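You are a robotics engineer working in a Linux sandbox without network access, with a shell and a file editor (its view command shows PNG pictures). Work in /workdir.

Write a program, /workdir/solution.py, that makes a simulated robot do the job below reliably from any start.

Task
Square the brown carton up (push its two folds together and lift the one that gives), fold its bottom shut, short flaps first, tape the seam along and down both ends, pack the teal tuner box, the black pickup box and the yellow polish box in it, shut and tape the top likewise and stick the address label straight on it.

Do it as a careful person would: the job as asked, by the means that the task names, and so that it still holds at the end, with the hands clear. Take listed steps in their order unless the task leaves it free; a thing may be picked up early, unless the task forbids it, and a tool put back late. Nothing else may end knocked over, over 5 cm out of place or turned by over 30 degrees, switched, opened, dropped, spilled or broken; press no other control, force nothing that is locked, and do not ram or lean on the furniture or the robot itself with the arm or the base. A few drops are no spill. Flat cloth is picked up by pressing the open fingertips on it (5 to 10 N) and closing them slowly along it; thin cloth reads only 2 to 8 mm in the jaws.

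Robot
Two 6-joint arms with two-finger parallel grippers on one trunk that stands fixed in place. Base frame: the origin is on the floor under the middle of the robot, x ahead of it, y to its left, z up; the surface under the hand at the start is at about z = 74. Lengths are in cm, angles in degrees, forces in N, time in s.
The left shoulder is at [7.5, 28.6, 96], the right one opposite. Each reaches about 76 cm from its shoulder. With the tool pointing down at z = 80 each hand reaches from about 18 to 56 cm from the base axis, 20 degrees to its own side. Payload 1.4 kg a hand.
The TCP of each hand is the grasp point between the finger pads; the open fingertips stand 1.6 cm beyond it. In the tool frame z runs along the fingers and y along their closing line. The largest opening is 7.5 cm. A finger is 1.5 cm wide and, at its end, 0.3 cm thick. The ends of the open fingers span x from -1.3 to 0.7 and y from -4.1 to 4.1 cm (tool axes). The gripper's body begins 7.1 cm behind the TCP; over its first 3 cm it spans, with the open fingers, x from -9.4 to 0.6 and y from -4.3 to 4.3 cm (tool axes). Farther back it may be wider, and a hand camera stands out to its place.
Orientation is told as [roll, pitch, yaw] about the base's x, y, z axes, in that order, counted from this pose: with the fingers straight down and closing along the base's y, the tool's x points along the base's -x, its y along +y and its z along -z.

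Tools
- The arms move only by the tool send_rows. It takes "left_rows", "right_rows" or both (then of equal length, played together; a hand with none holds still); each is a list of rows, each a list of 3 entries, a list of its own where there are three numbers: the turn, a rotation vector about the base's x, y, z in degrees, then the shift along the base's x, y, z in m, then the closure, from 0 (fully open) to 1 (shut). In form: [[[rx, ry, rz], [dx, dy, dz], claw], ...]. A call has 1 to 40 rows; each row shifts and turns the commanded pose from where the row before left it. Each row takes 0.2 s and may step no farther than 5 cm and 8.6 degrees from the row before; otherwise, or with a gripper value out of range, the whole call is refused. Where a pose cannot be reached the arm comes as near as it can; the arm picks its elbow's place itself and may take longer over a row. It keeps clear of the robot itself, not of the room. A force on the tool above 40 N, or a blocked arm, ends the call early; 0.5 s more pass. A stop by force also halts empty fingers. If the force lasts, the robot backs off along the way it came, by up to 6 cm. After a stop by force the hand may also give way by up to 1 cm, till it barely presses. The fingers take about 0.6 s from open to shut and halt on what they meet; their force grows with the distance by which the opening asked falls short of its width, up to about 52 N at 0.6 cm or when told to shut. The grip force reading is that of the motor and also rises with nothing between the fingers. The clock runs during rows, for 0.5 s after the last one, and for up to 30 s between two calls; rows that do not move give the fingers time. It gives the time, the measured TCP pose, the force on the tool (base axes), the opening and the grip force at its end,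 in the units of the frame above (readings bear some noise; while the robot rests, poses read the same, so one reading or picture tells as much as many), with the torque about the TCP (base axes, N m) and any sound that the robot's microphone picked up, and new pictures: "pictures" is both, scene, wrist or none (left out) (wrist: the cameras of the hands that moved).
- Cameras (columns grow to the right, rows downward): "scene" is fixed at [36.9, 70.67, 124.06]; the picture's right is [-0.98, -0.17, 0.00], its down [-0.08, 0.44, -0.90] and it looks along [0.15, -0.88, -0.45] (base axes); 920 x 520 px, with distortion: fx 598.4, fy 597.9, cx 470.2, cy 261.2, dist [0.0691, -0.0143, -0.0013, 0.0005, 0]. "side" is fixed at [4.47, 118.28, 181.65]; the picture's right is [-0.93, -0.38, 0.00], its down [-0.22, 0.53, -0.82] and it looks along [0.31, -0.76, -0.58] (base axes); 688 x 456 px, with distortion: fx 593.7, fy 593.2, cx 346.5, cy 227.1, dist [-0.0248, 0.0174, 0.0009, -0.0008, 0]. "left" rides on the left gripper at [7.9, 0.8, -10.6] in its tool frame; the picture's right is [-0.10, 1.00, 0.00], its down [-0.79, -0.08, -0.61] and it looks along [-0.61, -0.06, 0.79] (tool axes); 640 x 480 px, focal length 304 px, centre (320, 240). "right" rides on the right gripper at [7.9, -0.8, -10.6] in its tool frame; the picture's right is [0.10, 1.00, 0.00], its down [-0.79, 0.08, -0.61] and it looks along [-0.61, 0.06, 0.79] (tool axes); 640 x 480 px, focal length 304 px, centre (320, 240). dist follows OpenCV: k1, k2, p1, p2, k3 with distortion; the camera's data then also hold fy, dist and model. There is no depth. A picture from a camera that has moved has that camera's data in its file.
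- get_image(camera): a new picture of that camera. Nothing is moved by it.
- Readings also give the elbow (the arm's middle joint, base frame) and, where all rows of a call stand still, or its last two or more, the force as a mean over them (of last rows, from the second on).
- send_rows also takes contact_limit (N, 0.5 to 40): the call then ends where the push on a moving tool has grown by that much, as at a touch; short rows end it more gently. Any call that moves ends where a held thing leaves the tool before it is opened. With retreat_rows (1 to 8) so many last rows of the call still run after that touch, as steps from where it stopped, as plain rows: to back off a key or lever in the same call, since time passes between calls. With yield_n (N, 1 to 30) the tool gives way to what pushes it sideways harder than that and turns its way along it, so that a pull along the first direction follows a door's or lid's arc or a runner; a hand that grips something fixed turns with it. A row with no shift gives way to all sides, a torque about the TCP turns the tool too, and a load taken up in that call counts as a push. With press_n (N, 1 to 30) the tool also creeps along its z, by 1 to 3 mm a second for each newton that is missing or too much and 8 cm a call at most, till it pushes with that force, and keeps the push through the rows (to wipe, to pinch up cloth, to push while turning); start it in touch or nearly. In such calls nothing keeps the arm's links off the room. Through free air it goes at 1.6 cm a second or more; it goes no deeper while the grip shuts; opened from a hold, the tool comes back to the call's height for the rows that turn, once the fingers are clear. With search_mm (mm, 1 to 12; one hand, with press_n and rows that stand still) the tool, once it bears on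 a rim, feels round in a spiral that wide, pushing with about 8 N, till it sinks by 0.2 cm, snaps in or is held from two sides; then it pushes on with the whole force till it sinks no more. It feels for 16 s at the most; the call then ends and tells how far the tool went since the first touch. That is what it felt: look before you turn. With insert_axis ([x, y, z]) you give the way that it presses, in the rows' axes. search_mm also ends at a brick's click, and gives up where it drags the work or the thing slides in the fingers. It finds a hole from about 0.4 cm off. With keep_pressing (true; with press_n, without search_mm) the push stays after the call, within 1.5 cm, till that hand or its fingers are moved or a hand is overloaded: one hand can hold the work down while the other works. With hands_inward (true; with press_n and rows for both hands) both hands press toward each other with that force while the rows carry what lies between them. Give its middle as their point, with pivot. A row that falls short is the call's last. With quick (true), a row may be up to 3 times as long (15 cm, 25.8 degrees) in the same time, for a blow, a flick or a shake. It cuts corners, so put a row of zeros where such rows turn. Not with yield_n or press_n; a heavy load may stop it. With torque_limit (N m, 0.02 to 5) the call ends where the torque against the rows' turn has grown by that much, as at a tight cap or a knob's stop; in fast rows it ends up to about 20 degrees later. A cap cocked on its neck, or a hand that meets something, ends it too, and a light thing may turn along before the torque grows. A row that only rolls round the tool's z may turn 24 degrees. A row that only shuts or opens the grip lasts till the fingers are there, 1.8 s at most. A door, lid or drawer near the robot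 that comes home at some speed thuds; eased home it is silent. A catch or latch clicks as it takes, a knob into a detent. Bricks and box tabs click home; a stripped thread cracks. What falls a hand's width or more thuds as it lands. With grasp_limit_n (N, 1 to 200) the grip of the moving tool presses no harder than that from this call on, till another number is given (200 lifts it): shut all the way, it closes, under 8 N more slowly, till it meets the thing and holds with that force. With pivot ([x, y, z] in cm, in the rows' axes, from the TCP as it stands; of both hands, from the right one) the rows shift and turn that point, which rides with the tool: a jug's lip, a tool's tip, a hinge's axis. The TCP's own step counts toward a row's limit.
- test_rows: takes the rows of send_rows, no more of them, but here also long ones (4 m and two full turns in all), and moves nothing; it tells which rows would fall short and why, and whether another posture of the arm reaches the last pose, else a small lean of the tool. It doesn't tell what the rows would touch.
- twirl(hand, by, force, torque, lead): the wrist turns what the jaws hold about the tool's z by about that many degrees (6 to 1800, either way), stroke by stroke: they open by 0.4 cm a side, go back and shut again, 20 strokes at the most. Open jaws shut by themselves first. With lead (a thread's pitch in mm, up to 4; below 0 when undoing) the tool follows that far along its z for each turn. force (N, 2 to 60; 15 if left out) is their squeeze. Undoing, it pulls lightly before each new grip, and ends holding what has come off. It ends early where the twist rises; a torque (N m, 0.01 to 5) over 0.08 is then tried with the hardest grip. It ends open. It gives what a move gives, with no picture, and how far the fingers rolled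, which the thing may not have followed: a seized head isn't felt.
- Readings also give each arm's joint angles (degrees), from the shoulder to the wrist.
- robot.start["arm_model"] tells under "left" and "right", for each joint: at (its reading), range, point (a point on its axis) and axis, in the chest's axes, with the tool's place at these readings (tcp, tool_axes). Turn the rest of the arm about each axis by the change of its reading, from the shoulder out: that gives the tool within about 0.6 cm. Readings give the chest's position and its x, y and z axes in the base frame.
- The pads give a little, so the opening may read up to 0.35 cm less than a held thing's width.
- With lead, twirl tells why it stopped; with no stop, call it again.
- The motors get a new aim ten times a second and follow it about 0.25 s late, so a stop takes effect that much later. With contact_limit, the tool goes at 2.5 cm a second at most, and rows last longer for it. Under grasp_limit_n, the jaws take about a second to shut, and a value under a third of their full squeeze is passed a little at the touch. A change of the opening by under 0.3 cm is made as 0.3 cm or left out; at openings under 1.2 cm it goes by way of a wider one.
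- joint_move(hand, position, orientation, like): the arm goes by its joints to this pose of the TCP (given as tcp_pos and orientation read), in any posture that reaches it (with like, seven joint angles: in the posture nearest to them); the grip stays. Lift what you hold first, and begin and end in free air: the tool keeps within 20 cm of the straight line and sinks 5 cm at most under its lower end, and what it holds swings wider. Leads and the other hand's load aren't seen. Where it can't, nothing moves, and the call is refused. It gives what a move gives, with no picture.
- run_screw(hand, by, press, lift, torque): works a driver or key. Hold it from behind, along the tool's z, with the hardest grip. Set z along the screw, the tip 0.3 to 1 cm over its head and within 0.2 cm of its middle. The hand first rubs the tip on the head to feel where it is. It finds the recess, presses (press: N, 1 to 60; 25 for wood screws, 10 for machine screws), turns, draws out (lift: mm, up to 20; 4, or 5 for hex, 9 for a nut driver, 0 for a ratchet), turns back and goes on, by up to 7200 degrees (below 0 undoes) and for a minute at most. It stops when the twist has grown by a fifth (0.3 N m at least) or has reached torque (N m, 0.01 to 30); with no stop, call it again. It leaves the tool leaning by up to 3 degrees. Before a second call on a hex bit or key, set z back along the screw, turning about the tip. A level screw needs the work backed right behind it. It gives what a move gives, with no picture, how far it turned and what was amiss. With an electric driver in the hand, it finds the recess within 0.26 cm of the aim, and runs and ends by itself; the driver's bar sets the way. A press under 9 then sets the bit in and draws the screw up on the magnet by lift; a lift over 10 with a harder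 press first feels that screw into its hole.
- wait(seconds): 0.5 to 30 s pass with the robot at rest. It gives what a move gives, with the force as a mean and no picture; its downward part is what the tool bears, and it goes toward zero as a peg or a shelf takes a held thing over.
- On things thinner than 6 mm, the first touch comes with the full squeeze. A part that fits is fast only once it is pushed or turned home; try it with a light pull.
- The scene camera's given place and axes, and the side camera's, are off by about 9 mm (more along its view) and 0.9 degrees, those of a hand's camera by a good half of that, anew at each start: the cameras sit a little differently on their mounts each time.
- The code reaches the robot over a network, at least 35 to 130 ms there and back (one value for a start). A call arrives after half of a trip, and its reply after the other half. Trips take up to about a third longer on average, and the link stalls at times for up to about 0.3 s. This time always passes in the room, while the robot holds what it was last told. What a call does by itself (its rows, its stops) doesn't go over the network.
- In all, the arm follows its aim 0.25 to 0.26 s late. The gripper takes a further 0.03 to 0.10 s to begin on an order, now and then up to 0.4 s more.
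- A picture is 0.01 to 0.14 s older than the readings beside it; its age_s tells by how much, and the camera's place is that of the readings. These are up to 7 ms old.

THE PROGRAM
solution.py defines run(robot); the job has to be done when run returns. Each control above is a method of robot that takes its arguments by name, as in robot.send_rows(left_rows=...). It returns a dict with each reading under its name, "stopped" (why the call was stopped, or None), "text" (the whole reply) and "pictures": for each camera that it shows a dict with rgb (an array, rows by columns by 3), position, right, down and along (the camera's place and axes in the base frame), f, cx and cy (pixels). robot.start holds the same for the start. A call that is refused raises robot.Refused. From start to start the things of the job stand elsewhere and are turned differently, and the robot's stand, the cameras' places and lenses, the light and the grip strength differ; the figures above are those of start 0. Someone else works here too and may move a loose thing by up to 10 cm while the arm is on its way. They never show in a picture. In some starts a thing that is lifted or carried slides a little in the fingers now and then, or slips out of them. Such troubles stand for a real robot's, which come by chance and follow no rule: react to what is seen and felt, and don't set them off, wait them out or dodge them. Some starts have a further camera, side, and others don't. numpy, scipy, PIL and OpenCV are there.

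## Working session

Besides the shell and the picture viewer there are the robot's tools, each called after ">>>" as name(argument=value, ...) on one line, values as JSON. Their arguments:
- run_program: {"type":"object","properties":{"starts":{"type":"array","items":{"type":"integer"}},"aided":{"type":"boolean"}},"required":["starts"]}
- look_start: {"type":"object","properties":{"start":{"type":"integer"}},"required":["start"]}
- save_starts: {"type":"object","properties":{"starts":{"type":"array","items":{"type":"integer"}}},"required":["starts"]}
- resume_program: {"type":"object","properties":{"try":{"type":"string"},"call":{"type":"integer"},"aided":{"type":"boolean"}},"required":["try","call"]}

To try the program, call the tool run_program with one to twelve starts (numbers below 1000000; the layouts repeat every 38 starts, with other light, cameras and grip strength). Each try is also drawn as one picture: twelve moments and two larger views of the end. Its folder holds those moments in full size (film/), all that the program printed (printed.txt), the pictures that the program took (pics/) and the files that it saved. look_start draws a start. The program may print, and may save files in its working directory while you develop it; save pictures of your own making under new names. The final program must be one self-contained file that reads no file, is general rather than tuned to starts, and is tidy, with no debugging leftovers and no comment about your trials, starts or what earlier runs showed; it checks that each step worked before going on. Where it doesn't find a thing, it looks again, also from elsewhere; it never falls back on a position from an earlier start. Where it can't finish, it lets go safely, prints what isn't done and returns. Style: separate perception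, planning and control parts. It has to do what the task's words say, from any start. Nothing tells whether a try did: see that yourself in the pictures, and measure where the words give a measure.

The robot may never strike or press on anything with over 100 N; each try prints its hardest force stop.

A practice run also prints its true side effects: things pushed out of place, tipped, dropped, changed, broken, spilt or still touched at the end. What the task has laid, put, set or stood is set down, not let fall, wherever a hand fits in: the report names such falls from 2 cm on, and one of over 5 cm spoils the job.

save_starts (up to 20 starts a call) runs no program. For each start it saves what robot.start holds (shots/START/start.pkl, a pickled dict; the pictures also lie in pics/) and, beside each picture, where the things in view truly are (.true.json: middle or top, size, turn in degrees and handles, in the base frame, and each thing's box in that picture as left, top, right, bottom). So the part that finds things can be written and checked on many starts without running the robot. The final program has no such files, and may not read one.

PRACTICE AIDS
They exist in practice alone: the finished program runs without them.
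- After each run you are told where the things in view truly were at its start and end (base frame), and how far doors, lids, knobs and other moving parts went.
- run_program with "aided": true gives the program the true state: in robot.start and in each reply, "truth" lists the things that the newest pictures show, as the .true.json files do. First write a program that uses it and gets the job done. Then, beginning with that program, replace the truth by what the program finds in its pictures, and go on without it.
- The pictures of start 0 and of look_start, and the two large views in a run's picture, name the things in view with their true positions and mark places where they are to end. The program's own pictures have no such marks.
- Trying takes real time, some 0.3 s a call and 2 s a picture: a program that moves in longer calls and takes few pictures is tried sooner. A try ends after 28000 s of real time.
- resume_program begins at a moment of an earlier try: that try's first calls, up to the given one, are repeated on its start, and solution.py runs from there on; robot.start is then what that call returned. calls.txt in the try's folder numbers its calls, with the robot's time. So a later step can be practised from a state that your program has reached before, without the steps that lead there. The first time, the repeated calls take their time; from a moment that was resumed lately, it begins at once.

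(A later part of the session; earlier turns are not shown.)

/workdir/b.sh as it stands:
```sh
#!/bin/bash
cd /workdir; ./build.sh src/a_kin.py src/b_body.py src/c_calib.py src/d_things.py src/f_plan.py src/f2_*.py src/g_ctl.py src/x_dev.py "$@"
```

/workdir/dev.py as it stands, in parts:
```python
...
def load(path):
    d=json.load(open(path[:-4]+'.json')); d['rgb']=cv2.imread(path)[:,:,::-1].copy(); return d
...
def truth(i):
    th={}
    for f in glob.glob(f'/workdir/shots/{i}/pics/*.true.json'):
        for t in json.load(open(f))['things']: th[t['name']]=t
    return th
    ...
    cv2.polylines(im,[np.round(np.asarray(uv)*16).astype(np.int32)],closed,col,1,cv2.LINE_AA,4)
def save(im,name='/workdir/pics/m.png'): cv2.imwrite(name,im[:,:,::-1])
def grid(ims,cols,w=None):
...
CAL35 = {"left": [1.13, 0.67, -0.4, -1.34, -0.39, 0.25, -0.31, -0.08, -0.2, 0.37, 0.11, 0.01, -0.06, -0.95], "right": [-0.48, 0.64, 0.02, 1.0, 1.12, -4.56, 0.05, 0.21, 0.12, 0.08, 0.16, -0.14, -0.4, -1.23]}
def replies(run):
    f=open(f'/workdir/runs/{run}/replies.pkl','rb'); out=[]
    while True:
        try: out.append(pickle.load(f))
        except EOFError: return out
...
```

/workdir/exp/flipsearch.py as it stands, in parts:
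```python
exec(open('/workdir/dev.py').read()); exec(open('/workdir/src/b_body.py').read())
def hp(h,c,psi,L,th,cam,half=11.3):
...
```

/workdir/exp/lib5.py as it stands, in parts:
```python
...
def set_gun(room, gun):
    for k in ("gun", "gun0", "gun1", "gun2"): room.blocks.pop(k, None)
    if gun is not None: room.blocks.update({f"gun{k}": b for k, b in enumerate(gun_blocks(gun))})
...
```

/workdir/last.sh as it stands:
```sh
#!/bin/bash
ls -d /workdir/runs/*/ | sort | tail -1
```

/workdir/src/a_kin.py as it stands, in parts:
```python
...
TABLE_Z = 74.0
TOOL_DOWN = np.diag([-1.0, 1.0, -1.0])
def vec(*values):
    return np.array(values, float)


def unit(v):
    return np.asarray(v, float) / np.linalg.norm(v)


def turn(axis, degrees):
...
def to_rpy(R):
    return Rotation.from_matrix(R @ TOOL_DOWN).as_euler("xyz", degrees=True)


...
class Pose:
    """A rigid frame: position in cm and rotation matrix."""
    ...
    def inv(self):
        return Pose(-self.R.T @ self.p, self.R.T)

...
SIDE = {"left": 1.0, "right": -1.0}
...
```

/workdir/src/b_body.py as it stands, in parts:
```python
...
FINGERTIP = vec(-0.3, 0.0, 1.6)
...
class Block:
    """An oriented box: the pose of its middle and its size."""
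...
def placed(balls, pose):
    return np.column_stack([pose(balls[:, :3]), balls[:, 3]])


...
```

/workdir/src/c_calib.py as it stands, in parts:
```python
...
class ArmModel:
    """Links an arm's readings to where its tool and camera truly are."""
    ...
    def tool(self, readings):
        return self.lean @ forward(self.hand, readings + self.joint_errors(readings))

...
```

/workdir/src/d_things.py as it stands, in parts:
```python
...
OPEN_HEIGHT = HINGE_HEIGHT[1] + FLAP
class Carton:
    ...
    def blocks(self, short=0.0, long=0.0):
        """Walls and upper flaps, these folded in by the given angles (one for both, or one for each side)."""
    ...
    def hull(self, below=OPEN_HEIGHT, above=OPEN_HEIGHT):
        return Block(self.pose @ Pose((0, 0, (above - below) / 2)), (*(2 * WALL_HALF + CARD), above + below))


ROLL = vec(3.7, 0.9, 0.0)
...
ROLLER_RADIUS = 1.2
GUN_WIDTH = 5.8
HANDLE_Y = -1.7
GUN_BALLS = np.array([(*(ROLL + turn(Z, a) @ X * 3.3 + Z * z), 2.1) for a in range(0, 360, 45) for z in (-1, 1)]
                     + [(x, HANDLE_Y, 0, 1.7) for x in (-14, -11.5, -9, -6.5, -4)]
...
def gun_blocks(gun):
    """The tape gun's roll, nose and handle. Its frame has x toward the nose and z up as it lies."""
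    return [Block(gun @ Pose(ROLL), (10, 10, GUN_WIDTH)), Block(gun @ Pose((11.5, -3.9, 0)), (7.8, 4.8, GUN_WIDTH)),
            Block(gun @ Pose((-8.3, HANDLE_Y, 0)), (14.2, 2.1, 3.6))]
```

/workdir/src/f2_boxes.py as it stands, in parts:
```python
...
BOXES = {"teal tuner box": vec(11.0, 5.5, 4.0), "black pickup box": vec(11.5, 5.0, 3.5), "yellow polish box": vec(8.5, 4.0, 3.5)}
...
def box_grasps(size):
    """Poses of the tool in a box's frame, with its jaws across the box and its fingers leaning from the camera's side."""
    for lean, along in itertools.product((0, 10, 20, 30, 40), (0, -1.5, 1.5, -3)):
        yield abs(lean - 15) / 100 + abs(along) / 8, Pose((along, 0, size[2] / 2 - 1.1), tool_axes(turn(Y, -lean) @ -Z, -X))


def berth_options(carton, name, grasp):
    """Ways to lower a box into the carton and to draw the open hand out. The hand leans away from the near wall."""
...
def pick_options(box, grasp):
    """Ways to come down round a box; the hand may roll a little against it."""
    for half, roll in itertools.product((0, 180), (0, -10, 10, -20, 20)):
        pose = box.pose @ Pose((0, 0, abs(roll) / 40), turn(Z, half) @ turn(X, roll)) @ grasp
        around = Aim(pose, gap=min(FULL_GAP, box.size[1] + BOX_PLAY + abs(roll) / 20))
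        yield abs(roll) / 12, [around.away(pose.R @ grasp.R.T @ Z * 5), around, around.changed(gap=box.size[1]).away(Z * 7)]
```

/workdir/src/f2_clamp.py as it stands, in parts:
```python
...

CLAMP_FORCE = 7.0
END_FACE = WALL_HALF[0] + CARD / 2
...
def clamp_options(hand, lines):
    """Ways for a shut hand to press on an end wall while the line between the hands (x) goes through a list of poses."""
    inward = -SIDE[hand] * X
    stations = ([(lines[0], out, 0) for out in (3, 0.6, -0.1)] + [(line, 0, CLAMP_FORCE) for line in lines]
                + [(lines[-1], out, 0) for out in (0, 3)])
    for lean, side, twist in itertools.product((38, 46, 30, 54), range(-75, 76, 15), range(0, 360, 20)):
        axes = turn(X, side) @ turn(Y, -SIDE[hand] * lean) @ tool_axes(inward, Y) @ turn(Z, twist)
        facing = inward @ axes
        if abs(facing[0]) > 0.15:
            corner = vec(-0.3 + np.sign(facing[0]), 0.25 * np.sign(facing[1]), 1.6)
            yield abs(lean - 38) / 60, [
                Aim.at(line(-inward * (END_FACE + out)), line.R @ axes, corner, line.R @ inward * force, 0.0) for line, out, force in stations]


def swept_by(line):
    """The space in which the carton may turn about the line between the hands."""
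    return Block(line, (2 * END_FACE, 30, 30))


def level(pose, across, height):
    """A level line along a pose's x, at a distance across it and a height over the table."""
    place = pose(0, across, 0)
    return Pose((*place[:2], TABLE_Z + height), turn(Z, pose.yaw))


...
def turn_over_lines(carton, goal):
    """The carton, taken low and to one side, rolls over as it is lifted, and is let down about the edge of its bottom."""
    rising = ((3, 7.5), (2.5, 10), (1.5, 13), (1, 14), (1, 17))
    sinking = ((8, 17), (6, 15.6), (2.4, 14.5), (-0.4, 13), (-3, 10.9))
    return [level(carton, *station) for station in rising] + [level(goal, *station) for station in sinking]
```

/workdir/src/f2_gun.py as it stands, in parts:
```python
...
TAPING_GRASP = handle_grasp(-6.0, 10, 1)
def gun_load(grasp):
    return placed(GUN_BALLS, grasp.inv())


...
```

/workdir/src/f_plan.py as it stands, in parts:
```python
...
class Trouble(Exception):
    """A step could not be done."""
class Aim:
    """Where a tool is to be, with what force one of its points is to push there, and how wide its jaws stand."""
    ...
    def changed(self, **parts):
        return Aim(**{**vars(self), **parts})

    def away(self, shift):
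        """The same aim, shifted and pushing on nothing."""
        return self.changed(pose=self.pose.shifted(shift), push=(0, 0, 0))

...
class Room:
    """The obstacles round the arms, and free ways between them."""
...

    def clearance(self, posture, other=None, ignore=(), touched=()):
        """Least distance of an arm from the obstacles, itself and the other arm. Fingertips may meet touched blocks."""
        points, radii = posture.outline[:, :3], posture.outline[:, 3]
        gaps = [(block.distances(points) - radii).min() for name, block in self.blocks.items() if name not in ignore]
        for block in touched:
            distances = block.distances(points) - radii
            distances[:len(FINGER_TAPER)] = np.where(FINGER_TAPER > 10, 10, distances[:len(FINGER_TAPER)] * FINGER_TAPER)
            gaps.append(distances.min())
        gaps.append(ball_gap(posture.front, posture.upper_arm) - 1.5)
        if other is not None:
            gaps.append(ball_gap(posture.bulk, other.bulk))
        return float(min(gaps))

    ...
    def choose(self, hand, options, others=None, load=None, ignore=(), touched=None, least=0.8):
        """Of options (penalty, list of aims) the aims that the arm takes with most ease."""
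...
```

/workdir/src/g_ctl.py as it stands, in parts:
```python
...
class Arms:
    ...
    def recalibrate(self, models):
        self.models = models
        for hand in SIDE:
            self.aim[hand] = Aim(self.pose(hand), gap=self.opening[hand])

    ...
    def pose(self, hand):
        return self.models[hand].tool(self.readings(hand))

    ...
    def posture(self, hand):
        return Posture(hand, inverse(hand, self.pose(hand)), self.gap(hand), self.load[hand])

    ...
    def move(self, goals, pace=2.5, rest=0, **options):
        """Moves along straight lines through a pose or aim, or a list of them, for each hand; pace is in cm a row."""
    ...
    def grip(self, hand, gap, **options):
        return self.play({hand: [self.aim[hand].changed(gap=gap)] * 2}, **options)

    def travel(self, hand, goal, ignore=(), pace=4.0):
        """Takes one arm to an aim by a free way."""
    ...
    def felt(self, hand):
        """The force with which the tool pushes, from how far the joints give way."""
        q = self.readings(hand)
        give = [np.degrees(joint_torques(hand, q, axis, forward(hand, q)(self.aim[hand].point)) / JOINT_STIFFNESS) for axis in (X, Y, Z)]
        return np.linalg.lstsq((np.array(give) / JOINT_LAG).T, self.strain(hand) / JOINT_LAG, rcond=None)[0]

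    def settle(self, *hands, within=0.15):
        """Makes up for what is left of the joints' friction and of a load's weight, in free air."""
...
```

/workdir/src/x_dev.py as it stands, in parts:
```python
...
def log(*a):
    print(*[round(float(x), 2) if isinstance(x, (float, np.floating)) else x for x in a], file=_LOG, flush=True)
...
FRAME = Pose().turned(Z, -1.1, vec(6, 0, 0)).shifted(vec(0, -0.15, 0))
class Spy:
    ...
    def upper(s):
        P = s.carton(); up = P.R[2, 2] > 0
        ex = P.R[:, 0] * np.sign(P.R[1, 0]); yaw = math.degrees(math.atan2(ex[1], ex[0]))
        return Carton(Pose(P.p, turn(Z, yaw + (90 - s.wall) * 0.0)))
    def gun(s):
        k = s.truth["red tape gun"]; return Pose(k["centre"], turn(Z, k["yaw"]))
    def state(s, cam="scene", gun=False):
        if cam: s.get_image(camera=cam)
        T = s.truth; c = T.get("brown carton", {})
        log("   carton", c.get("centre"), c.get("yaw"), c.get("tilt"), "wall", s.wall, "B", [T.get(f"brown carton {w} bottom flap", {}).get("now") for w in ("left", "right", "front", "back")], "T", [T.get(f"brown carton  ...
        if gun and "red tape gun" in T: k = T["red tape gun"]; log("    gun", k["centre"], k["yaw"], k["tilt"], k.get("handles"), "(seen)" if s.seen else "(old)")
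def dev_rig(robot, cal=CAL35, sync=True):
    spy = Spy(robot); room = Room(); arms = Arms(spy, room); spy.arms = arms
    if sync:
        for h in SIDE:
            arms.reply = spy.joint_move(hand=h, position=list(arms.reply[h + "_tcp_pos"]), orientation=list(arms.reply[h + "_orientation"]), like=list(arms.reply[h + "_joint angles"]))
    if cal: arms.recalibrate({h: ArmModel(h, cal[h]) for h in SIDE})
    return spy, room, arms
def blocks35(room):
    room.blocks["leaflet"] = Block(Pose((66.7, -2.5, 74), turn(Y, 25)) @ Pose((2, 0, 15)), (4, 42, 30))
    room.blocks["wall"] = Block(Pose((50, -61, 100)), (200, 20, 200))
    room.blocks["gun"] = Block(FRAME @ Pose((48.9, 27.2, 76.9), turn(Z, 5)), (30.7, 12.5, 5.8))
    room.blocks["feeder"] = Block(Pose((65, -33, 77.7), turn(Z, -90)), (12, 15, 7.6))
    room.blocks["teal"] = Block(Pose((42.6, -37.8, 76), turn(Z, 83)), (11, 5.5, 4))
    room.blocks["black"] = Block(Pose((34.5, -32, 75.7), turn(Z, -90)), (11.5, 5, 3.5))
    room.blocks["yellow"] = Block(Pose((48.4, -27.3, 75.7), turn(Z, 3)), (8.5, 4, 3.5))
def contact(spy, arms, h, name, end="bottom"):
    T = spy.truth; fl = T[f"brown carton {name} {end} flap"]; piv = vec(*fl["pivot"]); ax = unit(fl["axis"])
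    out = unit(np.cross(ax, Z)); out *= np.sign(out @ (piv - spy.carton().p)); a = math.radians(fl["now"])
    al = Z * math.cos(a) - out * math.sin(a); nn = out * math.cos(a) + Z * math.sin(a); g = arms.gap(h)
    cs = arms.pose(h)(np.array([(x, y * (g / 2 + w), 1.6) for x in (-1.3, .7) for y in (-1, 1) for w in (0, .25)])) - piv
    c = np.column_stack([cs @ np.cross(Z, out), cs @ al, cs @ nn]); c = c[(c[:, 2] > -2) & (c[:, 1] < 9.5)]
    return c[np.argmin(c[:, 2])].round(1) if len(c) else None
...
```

```bash
cd /workdir; cat > src/h_job.py <<'E'


# ---------------------------------------------------------------- control: the steps of the job

REST = {hand: Aim(Pose((30, 24 * SIDE[hand], 102), turn(Y, -10) @ TOOL_DOWN)) for hand in SIDE}
BOX_GRIP = 25.0
FULL_GRIP = 200.0


class Handling:
    """Carries the carton and the boxes."""

    def __init__(self, arms, eyes):
        self.arms, self.eyes, self.room = arms, eyes, arms.room

    def clamp(self, lines):
        """Presses the carton between both hands and takes it through the given places."""
        arms = self.arms
        touched = [[swept_by(line)] for line in lines[:1] * 3 + lines + lines[-1:] * 2]
        aims = {hand: self.room.choose(hand, clamp_options(hand, lines), ignore=("carton",), touched=touched) for hand in SIDE}

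        def go(part, pace):
            if not arms.move({hand: aims[hand][part] for hand in SIDE}, pace):
                raise Trouble("the arms were stopped while they held the carton")

        for hand in SIDE:
            arms.travel(hand, aims[hand][0])
        go(1, 1.2)
        arms.settle(*SIDE)
        go(slice(2, 4), 0.4)
        for k in range(4, 3 + len(lines)): go(k, 1.0); self.eyes.peek()
        go(slice(-2, None), 0.7)

    def pack(self, carton, name):
        arms, room = self.arms, self.room
        box = self.eyes.box(name)
        others = [room.blocks[other] for other in BOXES if other != name and other in room.blocks]
        best = None
        for penalty, grasp in sorted(box_grasps(box.size), key=lambda option: option[0]):
            try:
                pick = room.choose("right", pick_options(box, grasp), arms.posture("left"), ignore=BOXES, touched=[others] * 3, least=0.2)
                ease = room.last_ease
                place = room.choose("right", berth_options(carton, name, grasp), arms.posture("left"), ignore=("carton",), touched=[carton.blocks()] * 10)
            except Trouble:
                continue
            log("pack", name, "grasp", grasp.p, grasp.R[:, 2], ease, room.last_ease, to_rpy(pick[1].pose.R))
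            break
        else:
            raise Trouble(f"the {name} is out of reach")
        arms.travel("right", pick[0])
        arms.move({"right": pick[1]}, 1.2)
        arms.settle("right")
        arms.grip("right", 0.0, grasp_limit_n=BOX_GRIP)
        del room.blocks[name]
        arms.load["right"] = placed(box_balls(box.size), grasp.inv())
        arms.move({"right": pick[2].changed(gap=0.0)}, 1.5); self.eyes.peek("right"); log("felt", arms.felt("right"), self.eyes.held(name, grasp))
        down = [aim.changed(gap=0.0) for aim in place[:5]]
        arms.travel("right", down[0])
        arms.move({"right": down[1:4]}, 1.5)
        arms.settle("right"); self.eyes.peek("right")
        arms.move({"right": down[4].changed(push=-Z * 3)}, 0.5)
        arms.grip("right", place[5].gap + 0.2); self.eyes.peek("right")
        arms.load["right"] = None
        arms.move({"right": place[5:]}, 1.5); self.eyes.peek("right"); log("in carton", carton.pose.inv()(self.eyes.spy.truth[name]["centre"]), self.eyes.spy.truth[name])


class Taping:
    """Works the tape gun."""

    def __init__(self, arms, eyes):
        self.arms, self.eyes, self.room = arms, eyes, arms.room

    def lay_down(self, place):
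        arms = self.arms
        aim = Aim(place @ TAPING_GRASP, gap=0.0)
        arms.travel("left", aim.away(Z * 5))
        arms.settle("left")
        arms.move({"left": aim.changed(push=-Z * 3)}, 0.8)
        arms.weight["left"], arms.load["left"] = (0.0, FINGERTIP), None
        arms.move({"left": aim.changed(gap=6.0)}, rest=2)
        arms.move({"left": aim.changed(gap=6.0).away(Z * 6)}, 1.5)
        self.room.set_gun(place)
E
cat >> src/f2_boxes.py <<'E'


def box_balls(size):
    return np.array([(x * (size[0] / 2 - 1.6), y * (size[1] / 2 - 1.6), 0, size[2] / 2 + 0.3) for x in np.linspace(-1, 1, 4) for y in (-1, 1)])
E
python3 - <<'E'
s=open('/workdir/src/f_plan.py').read()
s=s.replace('''    def clearance(self, posture''','''    def set_gun(self, gun):
        """Notes where the tape gun lies, or with None that it is in the hand."""
        for name, block in zip(GUN_PARTS, gun_blocks(gun or Pose())):
            self.blocks[name] = block
            if gun is None:
                del self.blocks[name]

    def clearance(self, posture''')
open('/workdir/src/f_plan.py','w').write(s)
s=open('/workdir/src/d_things.py').read()
s=s.replace("GUN_WIDTH = 5.8\n",'GUN_WIDTH = 5.8\nGUN_PARTS = ("roll", "nose", "handle")\n')
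open('/workdir/src/d_things.py','w').write(s)
s=open('/workdir/src/x_dev.py').read()
s=s.replace('''    room.blocks["gun"] = Block(FRAME @ Pose((48.9, 27.2, 76.9), turn(Z, 5)), (30.7, 12.5, 5.8))\n''','')
a=s.index('    room.blocks["teal"]'); b=s.index("def contact")
s=s[:a]+s[b:]
s+='''
class TrueEyes:
    def __init__(s, spy, arms): s.spy, s.arms, s.room = spy, arms, arms.room
    def peek(s, cam="scene"): s.spy.state(cam)
    def carton(s, below=OPEN_HEIGHT, above=OPEN_HEIGHT):
        s.spy.state(); K = s.spy.upper(); s.room.blocks["carton"] = K.hull(above=above); log("carton at", K.pose.p, K.pose.yaw); return K
    def box(s, name):
        t = s.spy.truth[name]; b = Block(Pose((*t["centre"][:2], TABLE_Z + BOXES[name][2] / 2), turn(Z, t["yaw"])), BOXES[name]); s.room.blocks[name] = b; return b
    def held(s, name, grasp):
        t = s.spy.truth[name]; return (s.arms.pose("right") @ grasp.inv()).inv()(vec(*t["centre"])), t["tilt"]
'''
open('/workdir/src/x_dev.py','w').write(s)
E
sed -i 's#src/g_ctl.py src/x_dev.py#src/g_ctl.py src/h_*.py src/x_dev.py#' b.sh
cat > exp/e32.py <<'E'
PARK = Pose((37, 27, 76.9), turn(Z, 47)) @ Pose(-ROLL)
def run(robot):
    spy, room, arms = dev_rig(robot); blocks35(room); eyes = TrueEyes(spy, arms)
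    arms.opening["left"] = 0; arms.recalibrate(arms.models)
    arms.load["left"] = gun_load(TAPING_GRASP); arms.weight["left"] = (3.0, TAPING_GRASP.inv()(0.5, -1, 0))
    K = eyes.carton(above=5.5); spy.state("right")
    for n in BOXES:
        if n in spy.truth: eyes.box(n)
    log(list(room.blocks))
    H, T = Handling(arms, eyes), Taping(arms, eyes)
    T.lay_down(PARK); spy.state("left", gun=True)
    H.clamp(turn_over_lines(K.pose, Pose((42, 2, 0), turn(Z, 37))))
    K = eyes.carton()
    arms.travel("left", REST["left"]); arms.travel("right", REST["right"]); spy.state("right"); spy.state("left")
    for n in BOXES: eyes.box(n)
    for n in BOXES: H.pack(K, n)
    eyes.carton()
E
./b.sh exp/e32.py; GAP=0 python3 mock.py runs/062_start35 2>&1 | tail -5; grep -v "^#\|carton \[" /tmp/mock/log.txt | cut -c1-200
```

```text
mock ok; robot time 117 cpu 4
carton at [42.41 -1.01 87.1 ] 33.9
['shelf', 'trunk', 'table', 'leaflet', 'wall', 'feeder', 'carton', 'teal tuner box', 'black pickup box', 'yellow polish box']
    gun [35.0, 14.7, 115.7] -149.1 88 [[40.2, 17.9, 123.0]] (seen)
carton at [42.41 -1.01 87.1 ] 33.9
pack teal tuner box grasp [0.  0.  0.9] [ 0.34  0.   -0.94] 1.53 1.28 [  0.  -20.  -98.1]
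felt [ 0.49 -0.17 -3.77] (array([-0.13,  0.11, -7.18]), 0)
pack black pickup box grasp [0.   0.   0.65] [ 0.34  0.   -0.94] 0.98 1.46 [  0.  -20.  -91.1]
felt [ 0.53 -0.16 -4.43] (array([-0.14,  0.11, -7.19]), 0)
pack yellow polish box grasp [0.   0.   0.65] [ 0.17  0.   -0.98] 1.09 1.26 [  0.  -10.   -2.1]
felt [ 0.61  0.48 -3.51] (array([ 0.08,  0.18, -7.25]), 0)
carton at [42.41 -1.01 87.1 ] 33.9
```

>>> resume_program(try="runs/062_start35", call=255, aided=true)

```text
start 35: the program crashed; ended at 430 s after 54 calls; force stops 5, the hardest at 61 N; side effects: post carton is still touched; post tuners is still touched; picture: runs/063_start35/film.png
truly, at the start (base frame, cm): brown carton middle [46.5, 5.5, 74.2], turned -90.0 degrees; teal tuner box middle [42.6, -37.8, 76.0], turned 83.0 degrees; brown carton inside top [42.0, 5.5, 82.3], turned -90.0 degrees; black pickup box middle [34.5, -32.0, 75.7], turned -90.0 degrees; yellow polish box middle [48.4, -27.3, 75.7], turned 3.0 degrees; address label middle [63.5, -33.0, 81.5], turned -90.0 degrees; brown carton front bottom flap middle [37.4, 5.5, 74.2], turned to 0.0 degrees (shut 90.0, open 0.0); brown carton left bottom flap middle [37.8, 8.5, 74.8], turned to 0.0 degrees (shut 90.0, open 0.0); brown carton back bottom flap middle [37.4, -10.5, 75.1], turned to 0.0 degrees (shut 90.0, open 0.0); brown carton left wall middle [46.5, 8.5, 74.8], turned to 2.0 degrees (shut 90.0, open 0.0); brown carton back wall middle [46.5, -10.5, 75.1], turned to 178.0 degrees (shut 90.0, open 0.0); brown carton back top flap middle [55.6, -10.5, 75.1], turned to 0.0 degrees (shut 90.0, open 0.0); brown carton left top flap middle [55.2, 8.5, 74.8], turned to 0.0 degrees (shut 90.0, open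 0.0); brown carton front top flap middle [55.6, 5.5, 74.2], turned to 0.0 degrees (shut 90.0, open 0.0); red tape gun middle [48.9, 27.2, 76.9], turned 5.0 degrees; label feeder middle [66.1, -33.0, 77.7], turned -90.0 degrees
truly, at the end (base frame, cm): brown carton middle [51.6, -12.4, 90.5], turned -162.0 degrees; teal tuner box middle [46.9, -19.1, 92.9], turned 135.0 degrees; brown carton inside top [53.0, -16.6, 82.4], turned -162.0 degrees; black pickup box middle [34.5, -32.0, 75.7], turned -90.0 degrees; yellow polish box middle [48.5, -28.6, 75.7], turned -1.0 degrees; address label middle [63.5, -33.0, 81.5], turned -90.0 degrees; brown carton front bottom flap middle [53.2, -17.2, 86.5], turned to 89.9 degrees (shut 90.0, open 0.0); brown carton right bottom flap middle [46.1, -19.2, 82.2], turned to 89.7 degrees (shut 90.0, open 0.0); brown carton right wall middle [40.8, -16.0, 82.3], turned to 88.0 degrees (shut 90.0, open 0.0); brown carton front top flap middle [48.8, -3.7, 90.5], turned to -0.0 degrees (shut 90.0, open 0.0); brown carton back bottom flap middle [52.7, -17.4, 78.2], turned to 89.9 degrees (shut 90.0, open 0.0); brown carton right top flap middle [38.1, -7.7, 82.4], turned to 1.4 degrees (shut 90.0, open 0.0); brown carton left bottom flap middle [59.6, -14.7, 82.5], turned to 89.7 degrees (shut 90.0, open 0.0); brown carton back wall middle [51.1, -12.6, 74.2], turned to 92.0 degrees (shut 90.0, open 0.0); brown carton left wall middle [62.0, -9.0, 82.3], turned to 88.0 degrees (shut 90.0, open 0.0); brown carton back top flap middle [48.2, -3.9, 74.2], turned to 1.0 degrees (shut 90.0, open 0.0)
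truly, parts that move: brown carton front bottom flap turns from 90 (shut) to 0 (open) degrees: 0 at the start, 0 to 90.1 on the way, 89.9 at the end; brown carton left bottom flap turns from 90 (shut) to 0 (open) degrees: 0 at the start, 0 to 90 on the way, 89.7 at the end; brown carton back bottom flap turns from 90 (shut) to 0 (open) degrees: 0 at the start, 0 to 90.3 on the way, 89.9 at the end; brown carton left wall turns from 90 (shut) to 0 (open) degrees: 2 at the start, 2 to 89.7 on the way, 88 at the end; brown carton back wall turns from 90 (shut) to 0 (open) degrees: 178 at the start, 90.3 to 178 on the way, 92 at the end; brown carton back top flap turns from 90 (shut) to 0 (open) degrees: 0 at the start, 0 to 1.7 on the way, 1 at the end; brown carton left top flap turns from 90 (shut) to 0 (open) degrees: 0 at the start, 0 to 2.5 on the way, 1.4 at the end; brown carton front top flap turns from 90 (shut) to 0 (open) degrees: 0 at the start, -0.1 to 0.8 on the way, -0 at the end
Traceback (most recent call last):
  File "solution.py", line 1200, in run
    for n in BOXES: H.pack(K, n)
                    ~~~~~~^^^^^^
  File "solution.py", line 1057, in pack
    arms.travel("right", pick[0])
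    ~~~~~~~~~~~^^^^^^^^^^^^^^^^^^
  File "solution.py", line 978, in travel
    raise Trouble(f"the {hand} arm was stopped on its way")
<run_path>.Trouble: the right arm was stopped on its way
```

```bash
cd /workdir; sed 's/ B \[.*//; s/  */ /g; s/\[ /[/g' $(./last.sh)log.txt | cut -c1-130 | head -60; ls $(./last.sh)pics | grep scene.png | tr '\n' ' '
```

```text
 carton [37.9, 5.8, 87.1] -146.1 90 wall 89.6
carton at [42.41 -1.01 87.1 ] 33.9
 carton [37.9, 5.8, 87.1] -146.1 90 wall 89.6
['shelf', 'trunk', 'table', 'leaflet', 'wall', 'feeder', 'carton', 'teal tuner box', 'black pickup box', 'yellow polish box']
#5 t357 l tip [31.86 17.84 79.7 ] [-0. 9. -133.] F [2. 0. -4.] gap 2.18 
#6 t358 l tip [32.09 18.03 79.7 ] [-0. 10. -133.] F [-2. 1. -5.] gap 2.18 
#7 t359 l tip [32.3 18.08 79.71] [-0. 10. -133.] F [-1. 1. -3.] gap 2.18 
#8 t361 l tip [32.31 18.05 74.75] [0. 10. -133.] F [-2. -1. 3.] gap 2.18 
#9 t362 l tip [32.57 18.35 74.86] [0. 11. -133.] F [-1. 1. 1.] gap 5.98 
#10 t363 l tip [32.6 18.23 80.97] [0. 11. -133.] F [0. 1. -1.] gap 5.98 
 carton [37.9, 5.8, 87.1] -146.1 90 wall 89.6
 gun [35.6, 24.2, 76.9] 46.9 0 [[30.4, 16.2, 76.9]] (seen)
#12 t370 l tip [53.19 9.27 82.29] [-66. -59. -24.] F [-2. -0. 2.] gap 0.0 
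#13 t377 r tip [28.56 -7.18 80.73] [-35. -43. 91.] F [2. 1. -2.] gap 0.0 
#14 t378 l tip [51.29 7.86 82.32] [-66. -59. -24.] F [5. 2. -2.] gap 0.0 
#14 t378 r tip [30.63 -5.8 80.61] [-35. -43. 91.] F [-3. -1. 2.] gap 0.0 
#15 t380 l tip [50.38 7.33 82.43] [-68. -58. -23.] F [3. 2. 1.] gap 0.0 
#15 t380 r tip [31.36 -5.42 80.88] [-36. -43. 91.] F [-4. -4. 0.] gap 0.0 
#16 t381 l tip [50.55 6.86 84.9 ] [-68. -58. -22.] F [6. 3. -2.] gap 0.0 
#16 t381 r tip [31.67 -5.98 83.43] [-36. -43. 91.] F [-5. -2. -3.] gap 0.0 
 carton [38.9, 3.5, 90.7] -142.1 104 wall 89.6
#18 t382 l tip [51.07 5.99 88.15] [-69. -57. -22.] F [-0. -0. 0.] gap 0.0 
#18 t382 r tip [32.34 -6.79 86.53] [-36. -44. 91.] F [-4. -2. -2.] gap 0.0 
 carton [48.1, -6.4, 91.5] -130.1 171 wall 89.6
#20 t384 l tip [51.08 5.53 88.96] [-69. -57. -22.] F [4. 3. -3.] gap 0.0 
#20 t384 r tip [32.76 -6.96 87.72] [-37. -44. 91.] F [-3. -2. -3.] gap 0.0 
 carton [47.9, -7.1, 91.9] -132.1 170 wall 89.6
#22 t385 l tip [51.1 5.44 91.83] [-69. -57. -22.] F [3. 1. -3.] gap 0.0 
#22 t385 r tip [32.8 -7.03 90.88] [-37. -44. 92.] F [-2. -1. -3.] gap 0.0 
 carton [48.6, -7.7, 92.4] -132.1 156 wall 89.6
#24 t388 l tip [46.29 14.74 91.78] [-68. -57. -19.] F [8. 3. -1.] gap 0.0 
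#24 t388 r tip [28.68 1.08 90.94] [-37. -44. 94.] F [-2. -5. 0.] gap 0.0 
 carton [44.6, 1.4, 92.5] -128.1 157 wall 89.6
#26 t389 l tip [47.57 13.16 90.36] [-68. -57. -19.] F [-2. -1. 0.] gap 0.0 
#26 t389 r tip [29.79 -0.36 89.6 ] [-37. -44. 95.] F [-4. -2. 3.] gap 0.0 
 carton [45.2, -0.0, 91.8] -132.1 157 wall 89.6
#28 t390 l tip [49.79 10.14 89.43] [-68. -58. -19.] F [3. 3. 2.] gap 0.0 
#28 t390 r tip [31.83 -3.33 88.27] [-37. -44. 95.] F [-3. -1. 1.] gap 0.0 
 carton [46.6, -2.7, 91.2] -136.1 156 wall 89.6
#30 t392 l tip [51.51 7.9 88.1 ] [-69. -58. -19.] F [6. 3. -0.] gap 0.0 
#30 t392 r tip [33.41 -5.6 86.59] [-36. -44. 94.] F [-4. -3. 2.] gap 0.0 
 carton [47.7, -4.5, 91.3] -137.1 167 wall 89.6
#32 t393 l tip [52.85 5.82 86.1 ] [-70. -58. -19.] F [-2. 3. 2.] gap 0.0 
#32 t393 r tip [35.11 -7.65 84.64] [-37. -44. 95.] F [-2. -3. 2.] gap 0.0 
 carton [49.1, -6.1, 90.7] -133.1 179 wall 89.6
#34 t395 l tip [55.94 7.89 85.71] [-66. -59. -21.] F [-7. -1. 0.] gap 0.0 
#34 t395 r tip [32.24 -9.61 84.17] [-35. -43. 94.] F [2. 1. -2.] gap 0.0 
 carton [49.4, -6.0, 90.5] -134.1 180 wall 89.6
carton at [49.36 -6.04 82.33] 46.32
#36 t399 l tip [30.62 23.85 100.38] [0. -10. -0.] F [3. 0. 1.] gap 0.0 
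#37 t403 r tip [30.47 -24.1 100.46] [-0. -10. 0.] F [-2. -0. -2.] gap 0.0 
 carton [49.4, -6.0, 90.5] -134.1 180 wall 89.6
 carton [49.4, -6.0, 90.5] -134.1 180 wall 89.6
pack teal tuner box grasp [0. 0. 0.9] [0.34 0. -0.94] 1.53 1.11 [0. -20. -98.1]
#40 t407 r tip [41.79 -39.49 80.66] [0. -20. -98.] F [1. 0. 1.] gap 7.2 
#41 t409 r tip [41.81 -39.44 75.64] [0. -20. -98.] F [-0. -0. 0.] gap 7.2 
#42 t410 r tip [41.79 -39.56 75.57] [0. -20. -99.] F [0. 1. 1.] gap 5.5 
#43 t412 r tip [41.62 -39.48 82.24] [-1. -20. -98.] F [2. -0. -5.] gap 5.5 
 carton [49.4, -6.0, 90.5] -134.1 180 wall 89.6
felt [-0.17 0.68 4.6 ] (array([-0.05, -0.05, -0.14]), 1)
309_scene.png 324_scene.png 326_scene.png 328_scene.png 330_scene.png 332_scene.png 334_scene.png 336_scene.png 338_scene.png 340_scene.png 342_scene.png 
```

```bash
cd /workdir; R=$(./last.sh); cat > crop.py <<'E'
#!/usr/bin/env python3
# crop.py cols width x0 y0 x1 y1 files...
import sys, cv2, numpy as np
cols,w,x0,y0,x1,y1=map(int,sys.argv[1:7]); ims=[]
for f in sys.argv[7:]:
    im=cv2.imread(f)[y0:y1,x0:x1]; im=cv2.resize(im,(w,int(w*im.shape[0]/im.shape[1])),interpolation=cv2.INTER_AREA)
    cv2.putText(im,f.split('/')[-1][:-4],(3,12),0,0.4,(0,255,0),1); ims.append(im)
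h=max(i.shape[0] for i in ims); M=np.zeros((h*((len(ims)+cols-1)//cols),w*cols,3),np.uint8)
for k,i in enumerate(ims): M[k//cols*h:k//cols*h+i.shape[0],k%cols*w:k%cols*w+w]=i
cv2.imwrite('/workdir/pics/m.png',M)
E
chmod +x crop.py; ./crop.py 3 400 200 60 750 480 $R/pics/{309,324,326,328,330,332,336,338,342}_scene.png
```

```text
(no output)
```

View /workdir/pics/m.png

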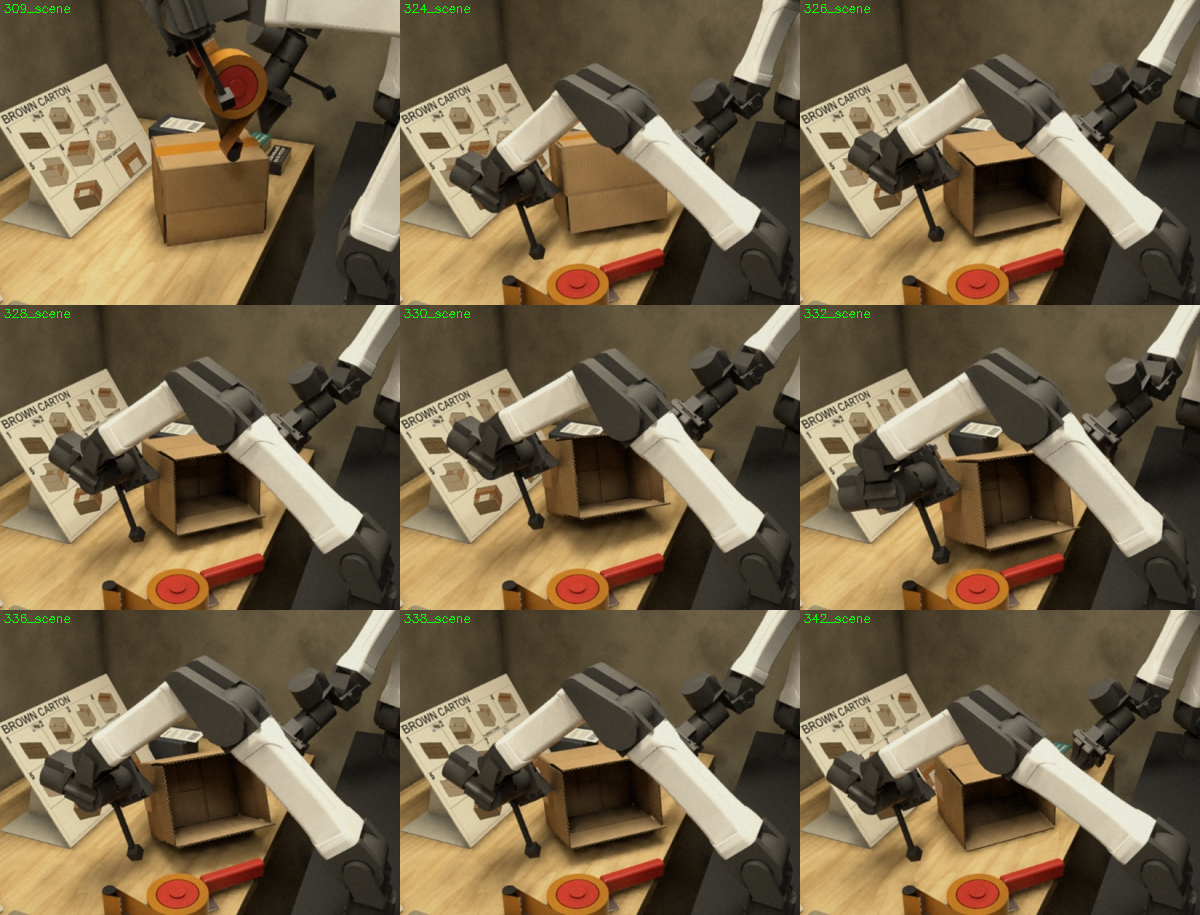

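```bash
cd /workdir; cat >> dev.py <<'E'
def true_carton(T):
    c = T["brown carton"]; w = [t for n, t in T.items() if n.endswith("wall")]
    w = T.get("brown carton left wall") or w[0]
    ey = -unit(w["axis"]); ang = 180 - w["now"] if "back" in w["name"] else w["now"]
    ex = turn(Z, c["yaw"]) @ X; ex = unit(ex - ey * (ex @ ey)); ez = np.cross(ex, ey); a = math.radians(ang)
    return Pose(np.array(c["centre"]) + ez * (0.17 + 8 * math.sin(a)) + ex * 8 * math.cos(a), np.column_stack([ex, -ez, ey]))
def tool_of(r, h): return ArmModel(h, CAL35[h]).tool(np.delete(np.array(r[h + "_joint angles"], float), 2))
E
cat > /tmp/s.py <<'E'
exec(open('/workdir/dev.py').read())
for n,r,T in replies('063_start35'):
    if n in (15,16,18,20,22,24,26,28,30,32):
        pass
R=replies('063_start35')
for k,(n,r,T) in enumerate(R):
    if 14<=n<=32:
        T2=R[k+1][2]; W=T2["brown carton left wall"]; B=T2["brown carton back wall"]; F=T2["brown carton"]
        mid=(vec(*B['centre'])+F['centre'])/2; ey=unit(vec(*F['centre'])-B['centre']); ez=unit(B['axis']); ez=unit(ez-ey*(ez@ey)); K=Pose(mid,np.column_stack([np.cross(ey,ez),ey,ez]))
        print(n,'up',(K.R.T@Z).round(2), *[ (h, K.inv()(tool_of(r,h)([(0.7,0,1.6),(-1.3,0,1.6),(-4.3,0,-2.1)])).round(1).tolist()) for h in SIDE])
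E
python3 /tmp/s.py
```

```text
14 up [0.01 0.   1.  ] ('left', [[12.1, 2.6, -5.8], [12.6, 1.7, -4.1], [15.7, 3.3, -0.8]]) ('right', [[-12.8, 2.1, -7.2], [-12.0, 3.3, -5.8], [-13.7, 4.6, -1.5]])
15 up [0.01 0.25 0.97] ('left', [[11.2, 1.8, -8.2], [11.8, 1.3, -6.3], [14.9, 3.5, -3.5]]) ('right', [[-11.8, 1.2, -9.2], [-11.0, 2.7, -8.2], [-12.7, 5.1, -4.4]])
16 up [0.08 0.99 0.07] ('left', [[11.1, -0.3, -6.7], [11.6, 1.3, -5.6], [15.2, 4.4, -6.3]]) ('right', [[-11.7, 0.4, -10.1], [-10.5, 1.8, -11.1], [-11.7, 6.2, -12.4]])
18 up [ 0.07  0.98 -0.16] ('left', [[11.3, 1.8, -6.0], [11.8, 3.6, -5.2], [15.4, 6.5, -6.4]]) ('right', [[-11.1, 1.1, -10.2], [-10.0, 2.2, -11.4], [-11.1, 6.2, -13.8]])
20 up [ 0.1   0.91 -0.4 ] ('left', [[10.7, 0.3, -4.9], [11.3, 2.2, -4.6], [15.0, 4.5, -6.3]]) ('right', [[-11.1, -0.4, -9.2], [-9.9, 0.4, -10.6], [-10.9, 3.7, -13.9]])
22 up [ 0.12  0.92 -0.37] ('left', [[6.7, 6.8, 2.8], [7.2, 8.7, 3.1], [11.1, 11.1, 1.7]]) ('right', [[-14.7, 6.2, -3.3], [-13.4, 7.0, -4.6], [-14.3, 10.4, -7.9]])
24 up [ 0.05  0.92 -0.38] ('left', [[11.4, 3.3, -8.3], [11.9, 5.2, -8.0], [15.4, 7.7, -10.0]]) ('right', [[-10.8, 2.4, -11.1], [-9.7, 3.3, -12.6], [-11.1, 6.6, -15.7]])
26 up [ 0.    0.91 -0.41] ('left', [[11.4, 2.0, -9.6], [11.9, 4.0, -9.4], [15.2, 6.5, -11.7]]) ('right', [[-10.9, 0.9, -10.7], [-10.0, 1.7, -12.3], [-11.7, 4.9, -15.4]])
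28 up [-0.    0.97 -0.23] ('left', [[11.3, 3.3, -8.9], [11.8, 5.2, -8.3], [15.0, 8.1, -10.3]]) ('right', [[-11.2, 1.9, -10.0], [-10.3, 3.1, -11.4], [-12.0, 6.8, -13.8]])
30 up [0.01 1.   0.  ] ('left', [[11.6, 4.7, -8.3], [12.1, 6.3, -7.4], [15.4, 9.6, -8.4]]) ('right', [[-10.9, 3.5, -11.2], [-9.9, 4.9, -12.3], [-11.4, 9.1, -13.8]])
32 up [0. 1. 0.] ('left', [[10.7, 2.9, -6.2], [11.2, 4.6, -5.2], [14.5, 7.8, -6.2]]) ('right', [[-11.5, 1.6, -8.7], [-10.6, 3.0, -9.7], [-12.2, 7.2, -11.3]])
```

```bash
cd /workdir; sed -i 's/T2=R\[k+1\]\[2\]/T2=T/' /tmp/s.py; python3 /tmp/s.py | tr -d "()',"
```

```text
14 up [0. 0. 1.] left [[11.9 2.7 -5.6] [12.5 1.8 -3.9] [15.5 3.4 -0.6]] right [[-13.0 2.1 -7.2] [-12.2 3.3 -5.8] [-13.8 4.5 -1.5]]
15 up [0.01 0.   1.  ] left [[11.0 2.7 -5.7] [11.6 1.8 -4.0] [14.7 3.3 -0.8]] right [[-12.0 2.0 -6.9] [-11.2 3.2 -5.5] [-12.9 4.5 -1.3]]
16 up [0.01 0.25 0.97] left [[11.1 2.0 -5.6] [11.7 1.5 -3.8] [14.8 3.7 -1.0]] right [[-11.9 1.3 -6.6] [-11.0 2.7 -5.6] [-12.7 5.1 -1.8]]
18 up [0.08 0.99 0.07] left [[11.1 2.9 -5.5] [11.6 4.5 -4.4] [15.2 7.5 -5.1]] right [[-11.5 3.4 -8.9] [-10.4 4.8 -9.8] [-11.6 9.2 -11.1]]
20 up [ 0.07  0.98 -0.16] left [[11.0 2.7 -5.8] [11.5 4.5 -5.1] [15.2 7.3 -6.2]] right [[-10.9 2.3 -10.0] [-9.7 3.5 -11.2] [-10.9 7.4 -13.5]]
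22 up [ 0.1   0.91 -0.4 ] left [[11.0 2.9 -5.9] [11.5 4.8 -5.6] [15.3 7.2 -7.4]] right [[-10.8 2.6 -10.4] [-9.6 3.3 -11.8] [-10.7 6.7 -15.1]]
24 up [ 0.12  0.92 -0.37] left [[11.1 2.8 -5.9] [11.6 4.7 -5.5] [15.4 7.1 -7.1]] right [[-10.8 2.8 -10.8] [-9.6 3.6 -12.1] [-10.5 7.0 -15.3]]
26 up [ 0.05  0.92 -0.38] left [[11.1 2.7 -5.9] [11.5 4.6 -5.6] [15.0 7.2 -7.6]] right [[-11.2 1.9 -9.0] [-10.1 2.7 -10.5] [-11.5 6.1 -13.6]]
28 up [ 0.    0.91 -0.41] left [[11.0 2.7 -5.8] [11.4 4.6 -5.6] [14.7 7.1 -8.0]] right [[-11.5 1.1 -7.0] [-10.6 1.9 -8.5] [-12.3 5.2 -11.6]]
30 up [-0.    0.97 -0.23] left [[11.0 2.7 -5.8] [11.5 4.5 -5.3] [14.8 7.4 -7.2]] right [[-11.6 0.9 -6.9] [-10.7 2.0 -8.3] [-12.4 5.8 -10.7]]
32 up [0.01 1.   0.  ] left [[11.0 2.7 -5.9] [11.4 4.3 -5.0] [14.8 7.5 -5.9]] right [[-11.3 1.5 -8.6] [-10.3 2.9 -9.7] [-11.8 7.2 -11.2]]
```

```bash
cd /workdir
python3 - <<'E'
s=open('/workdir/src/f2_clamp.py').read()
s=s.replace("if abs(facing[0]) > 0.15:","if facing[0] > 0.2:").replace("corner = vec(-0.3 + np.sign(facing[0]), 0.25","corner = vec(0.7, 0.25")
s=s.replace("yield abs(lean - 38) / 60, [","yield abs(lean - 38) / 60 + abs(facing[1]), [")
open('/workdir/src/f2_clamp.py','w').write(s)
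E
cat > /tmp/s.py <<'E'
exec(open('/workdir/dev.py').read())
room=Room()
def test(L):
    out=[]
    for hand in SIDE:
        try:
            A=room.choose(hand,clamp_options(hand,L),touched=[[swept_by(l)] for l in L[:1]*3+L+L[-1:]*2]); out.append(f"{room.last_ease:.1f}/{A[0].pose.R[:,1]@L[0].R[:,0]:+.1f}")
        except Trouble: out.append('   --   ')
    return ' '.join(out)
for name,st in (('flip',((1.5,9.3),(0,14.5),(7,14.5),(-1.5,9.2))),('roll1',((5.5,12),(5.5,19),(0,19),(0,13.8)))):
  print(name)
  for x in (34,38,42,46):
    print(x,*[f"| h{h} "+test([level(Pose((x,2,0),turn(Z,h)),*s) for s in st]) for h in (36,44,55,70,90)])
E
python3 /tmp/s.py
```

```text
flip
34 | h36 3.2/-0.6    --    | h44 3.3/-0.6    --    | h55 3.4/-0.1 2.3/+0.8 | h70 3.5/+0.1 3.4/+0.6 | h90 3.5/+0.1 3.5/+0.1
38 | h36 2.3/-0.8    --    | h44 3.2/-0.6 2.2/-0.8 | h55 3.4/+0.1 3.0/+0.7 | h70 3.5/-0.1 3.4/+0.5 | h90 3.5/+0.1 3.5/+0.1
42 | h36 2.3/-0.8 2.3/-0.8 | h44 2.9/-0.7 2.9/-0.7 | h55 3.4/-0.5 3.4/+0.6 | h70 3.5/+0.1 3.4/+0.5 | h90 3.5/+0.1 3.5/+0.1
46 | h36    --    3.1/-0.7 | h44 2.2/-0.8 3.2/-0.6 | h55 3.2/-0.6 3.4/+0.6 | h70 3.5/-0.1 3.4/+0.3 | h90 3.5/+0.1 3.5/+0.1
roll1
34 | h36 2.5/-0.7    --    | h44 3.3/-0.6    --    | h55 3.4/-0.1 2.2/+0.8 | h70 3.5/-0.1 3.3/+0.5 | h90 3.5/+0.1 3.4/+0.1
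38 | h36 2.4/-0.8    --    | h44 3.2/-0.6 1.7/-0.8 | h55 3.4/-0.1 3.0/+0.7 | h70 3.5/-0.1 3.4/+0.5 | h90 3.5/+0.1 3.5/+0.1
42 | h36 2.3/-0.8 2.3/-0.8 | h44 3.0/-0.7 2.3/-0.7 | h55 3.3/+0.1 3.2/+0.6 | h70 3.5/-0.1 3.4/+0.5 | h90 3.5/+0.1 3.5/+0.1
46 | h36    --    3.1/-0.7 | h44 2.3/-0.8 3.1/+0.6 | h55 3.3/-0.6 3.4/+0.6 | h70 3.5/-0.1 3.4/+0.3 | h90 3.5/+0.1 3.5/+0.1
```

```bash
cd /workdir; sed -n '264,269p' runs/063*/calls.txt | cut -c1-60; python3 - <<'E'
s=open('/workdir/src/f2_clamp.py').read()
s=s.replace("CLAMP_FORCE = 7.0","CLAMP_FORCE = 9.0")
s=s.replace("rising = ((3, 7.5), (2.5, 10), (1.5, 13), (1, 14), (1, 17))","rising = ((2, 9.1), (0.5, 11.5), (-1.5, 13.2), (-2.5, 14), (-2.5, 15.5))")
s=s.replace("sinking = ((8, 17), (6, 15.6), (2.4, 14.5), (-0.4, 13), (-3, 10.9))","sinking = ((10, 15.5), (7.5, 13.7), (3.6, 12.8), (0.4, 11.2), (-2, 9.3))")
open('/workdir/src/f2_clamp.py','w').write(s)
E
cat > exp/e33.py <<'E'
PARK = Pose((37, 27, 76.9), turn(Z, 47)) @ Pose(-ROLL)
def run(robot):
    spy, room, arms = dev_rig(robot); blocks35(room); eyes = TrueEyes(spy, arms); room.set_gun(PARK)
    K = eyes.carton(above=5.5); spy.state("right")
    for n in BOXES:
        if n in spy.truth: eyes.box(n)
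    H, T = Handling(arms, eyes), Taping(arms, eyes)
    H.clamp(turn_over_lines(K.pose, Pose((42, 2, 0), turn(Z, 38))))
    K = eyes.carton()
    if abs(K.pose.p[2] - 79.3) > 1 and robot.__class__.__name__ != "Robot0": return
    arms.travel("left", REST["left"]); arms.travel("right", REST["right"]); spy.state("right"); spy.state("left")
    for n in BOXES: eyes.box(n)
    for n in BOXES: H.pack(K, n)
    eyes.carton()
E
./b.sh exp/e33.py; python3 mock.py runs/063_start35 11 2>&1 | tail -5; grep "^#1[0-2]" /tmp/mock/log.txt | cut -c1-200
```

```text
264 362.0 s send_rows
265 363.4 s send_rows
266 363.4 s get_image
267 369.8 s send_rows
268 377.1 s send_rows
269 378.0 s send_rows
mock ok; robot time 30 cpu 3
#10 t385 l tip [50.35  5.69 85.1 ] [20. 54. 99.] F [-2. -0.  2.] gap 0.0 
#10 t385 r tip [34.12 -6.47 87.52] [-60. -39. 150.] F [0. 0. 0.] gap 0.0 
#12 t386 l tip [51.42  3.99 86.68] [20. 55. 99.] F [-2. -0.  2.] gap 0.0 
#12 t386 r tip [35.06 -8.14 89.13] [-60. -39. 150.] F [0. 0. 0.] gap 0.0 
```

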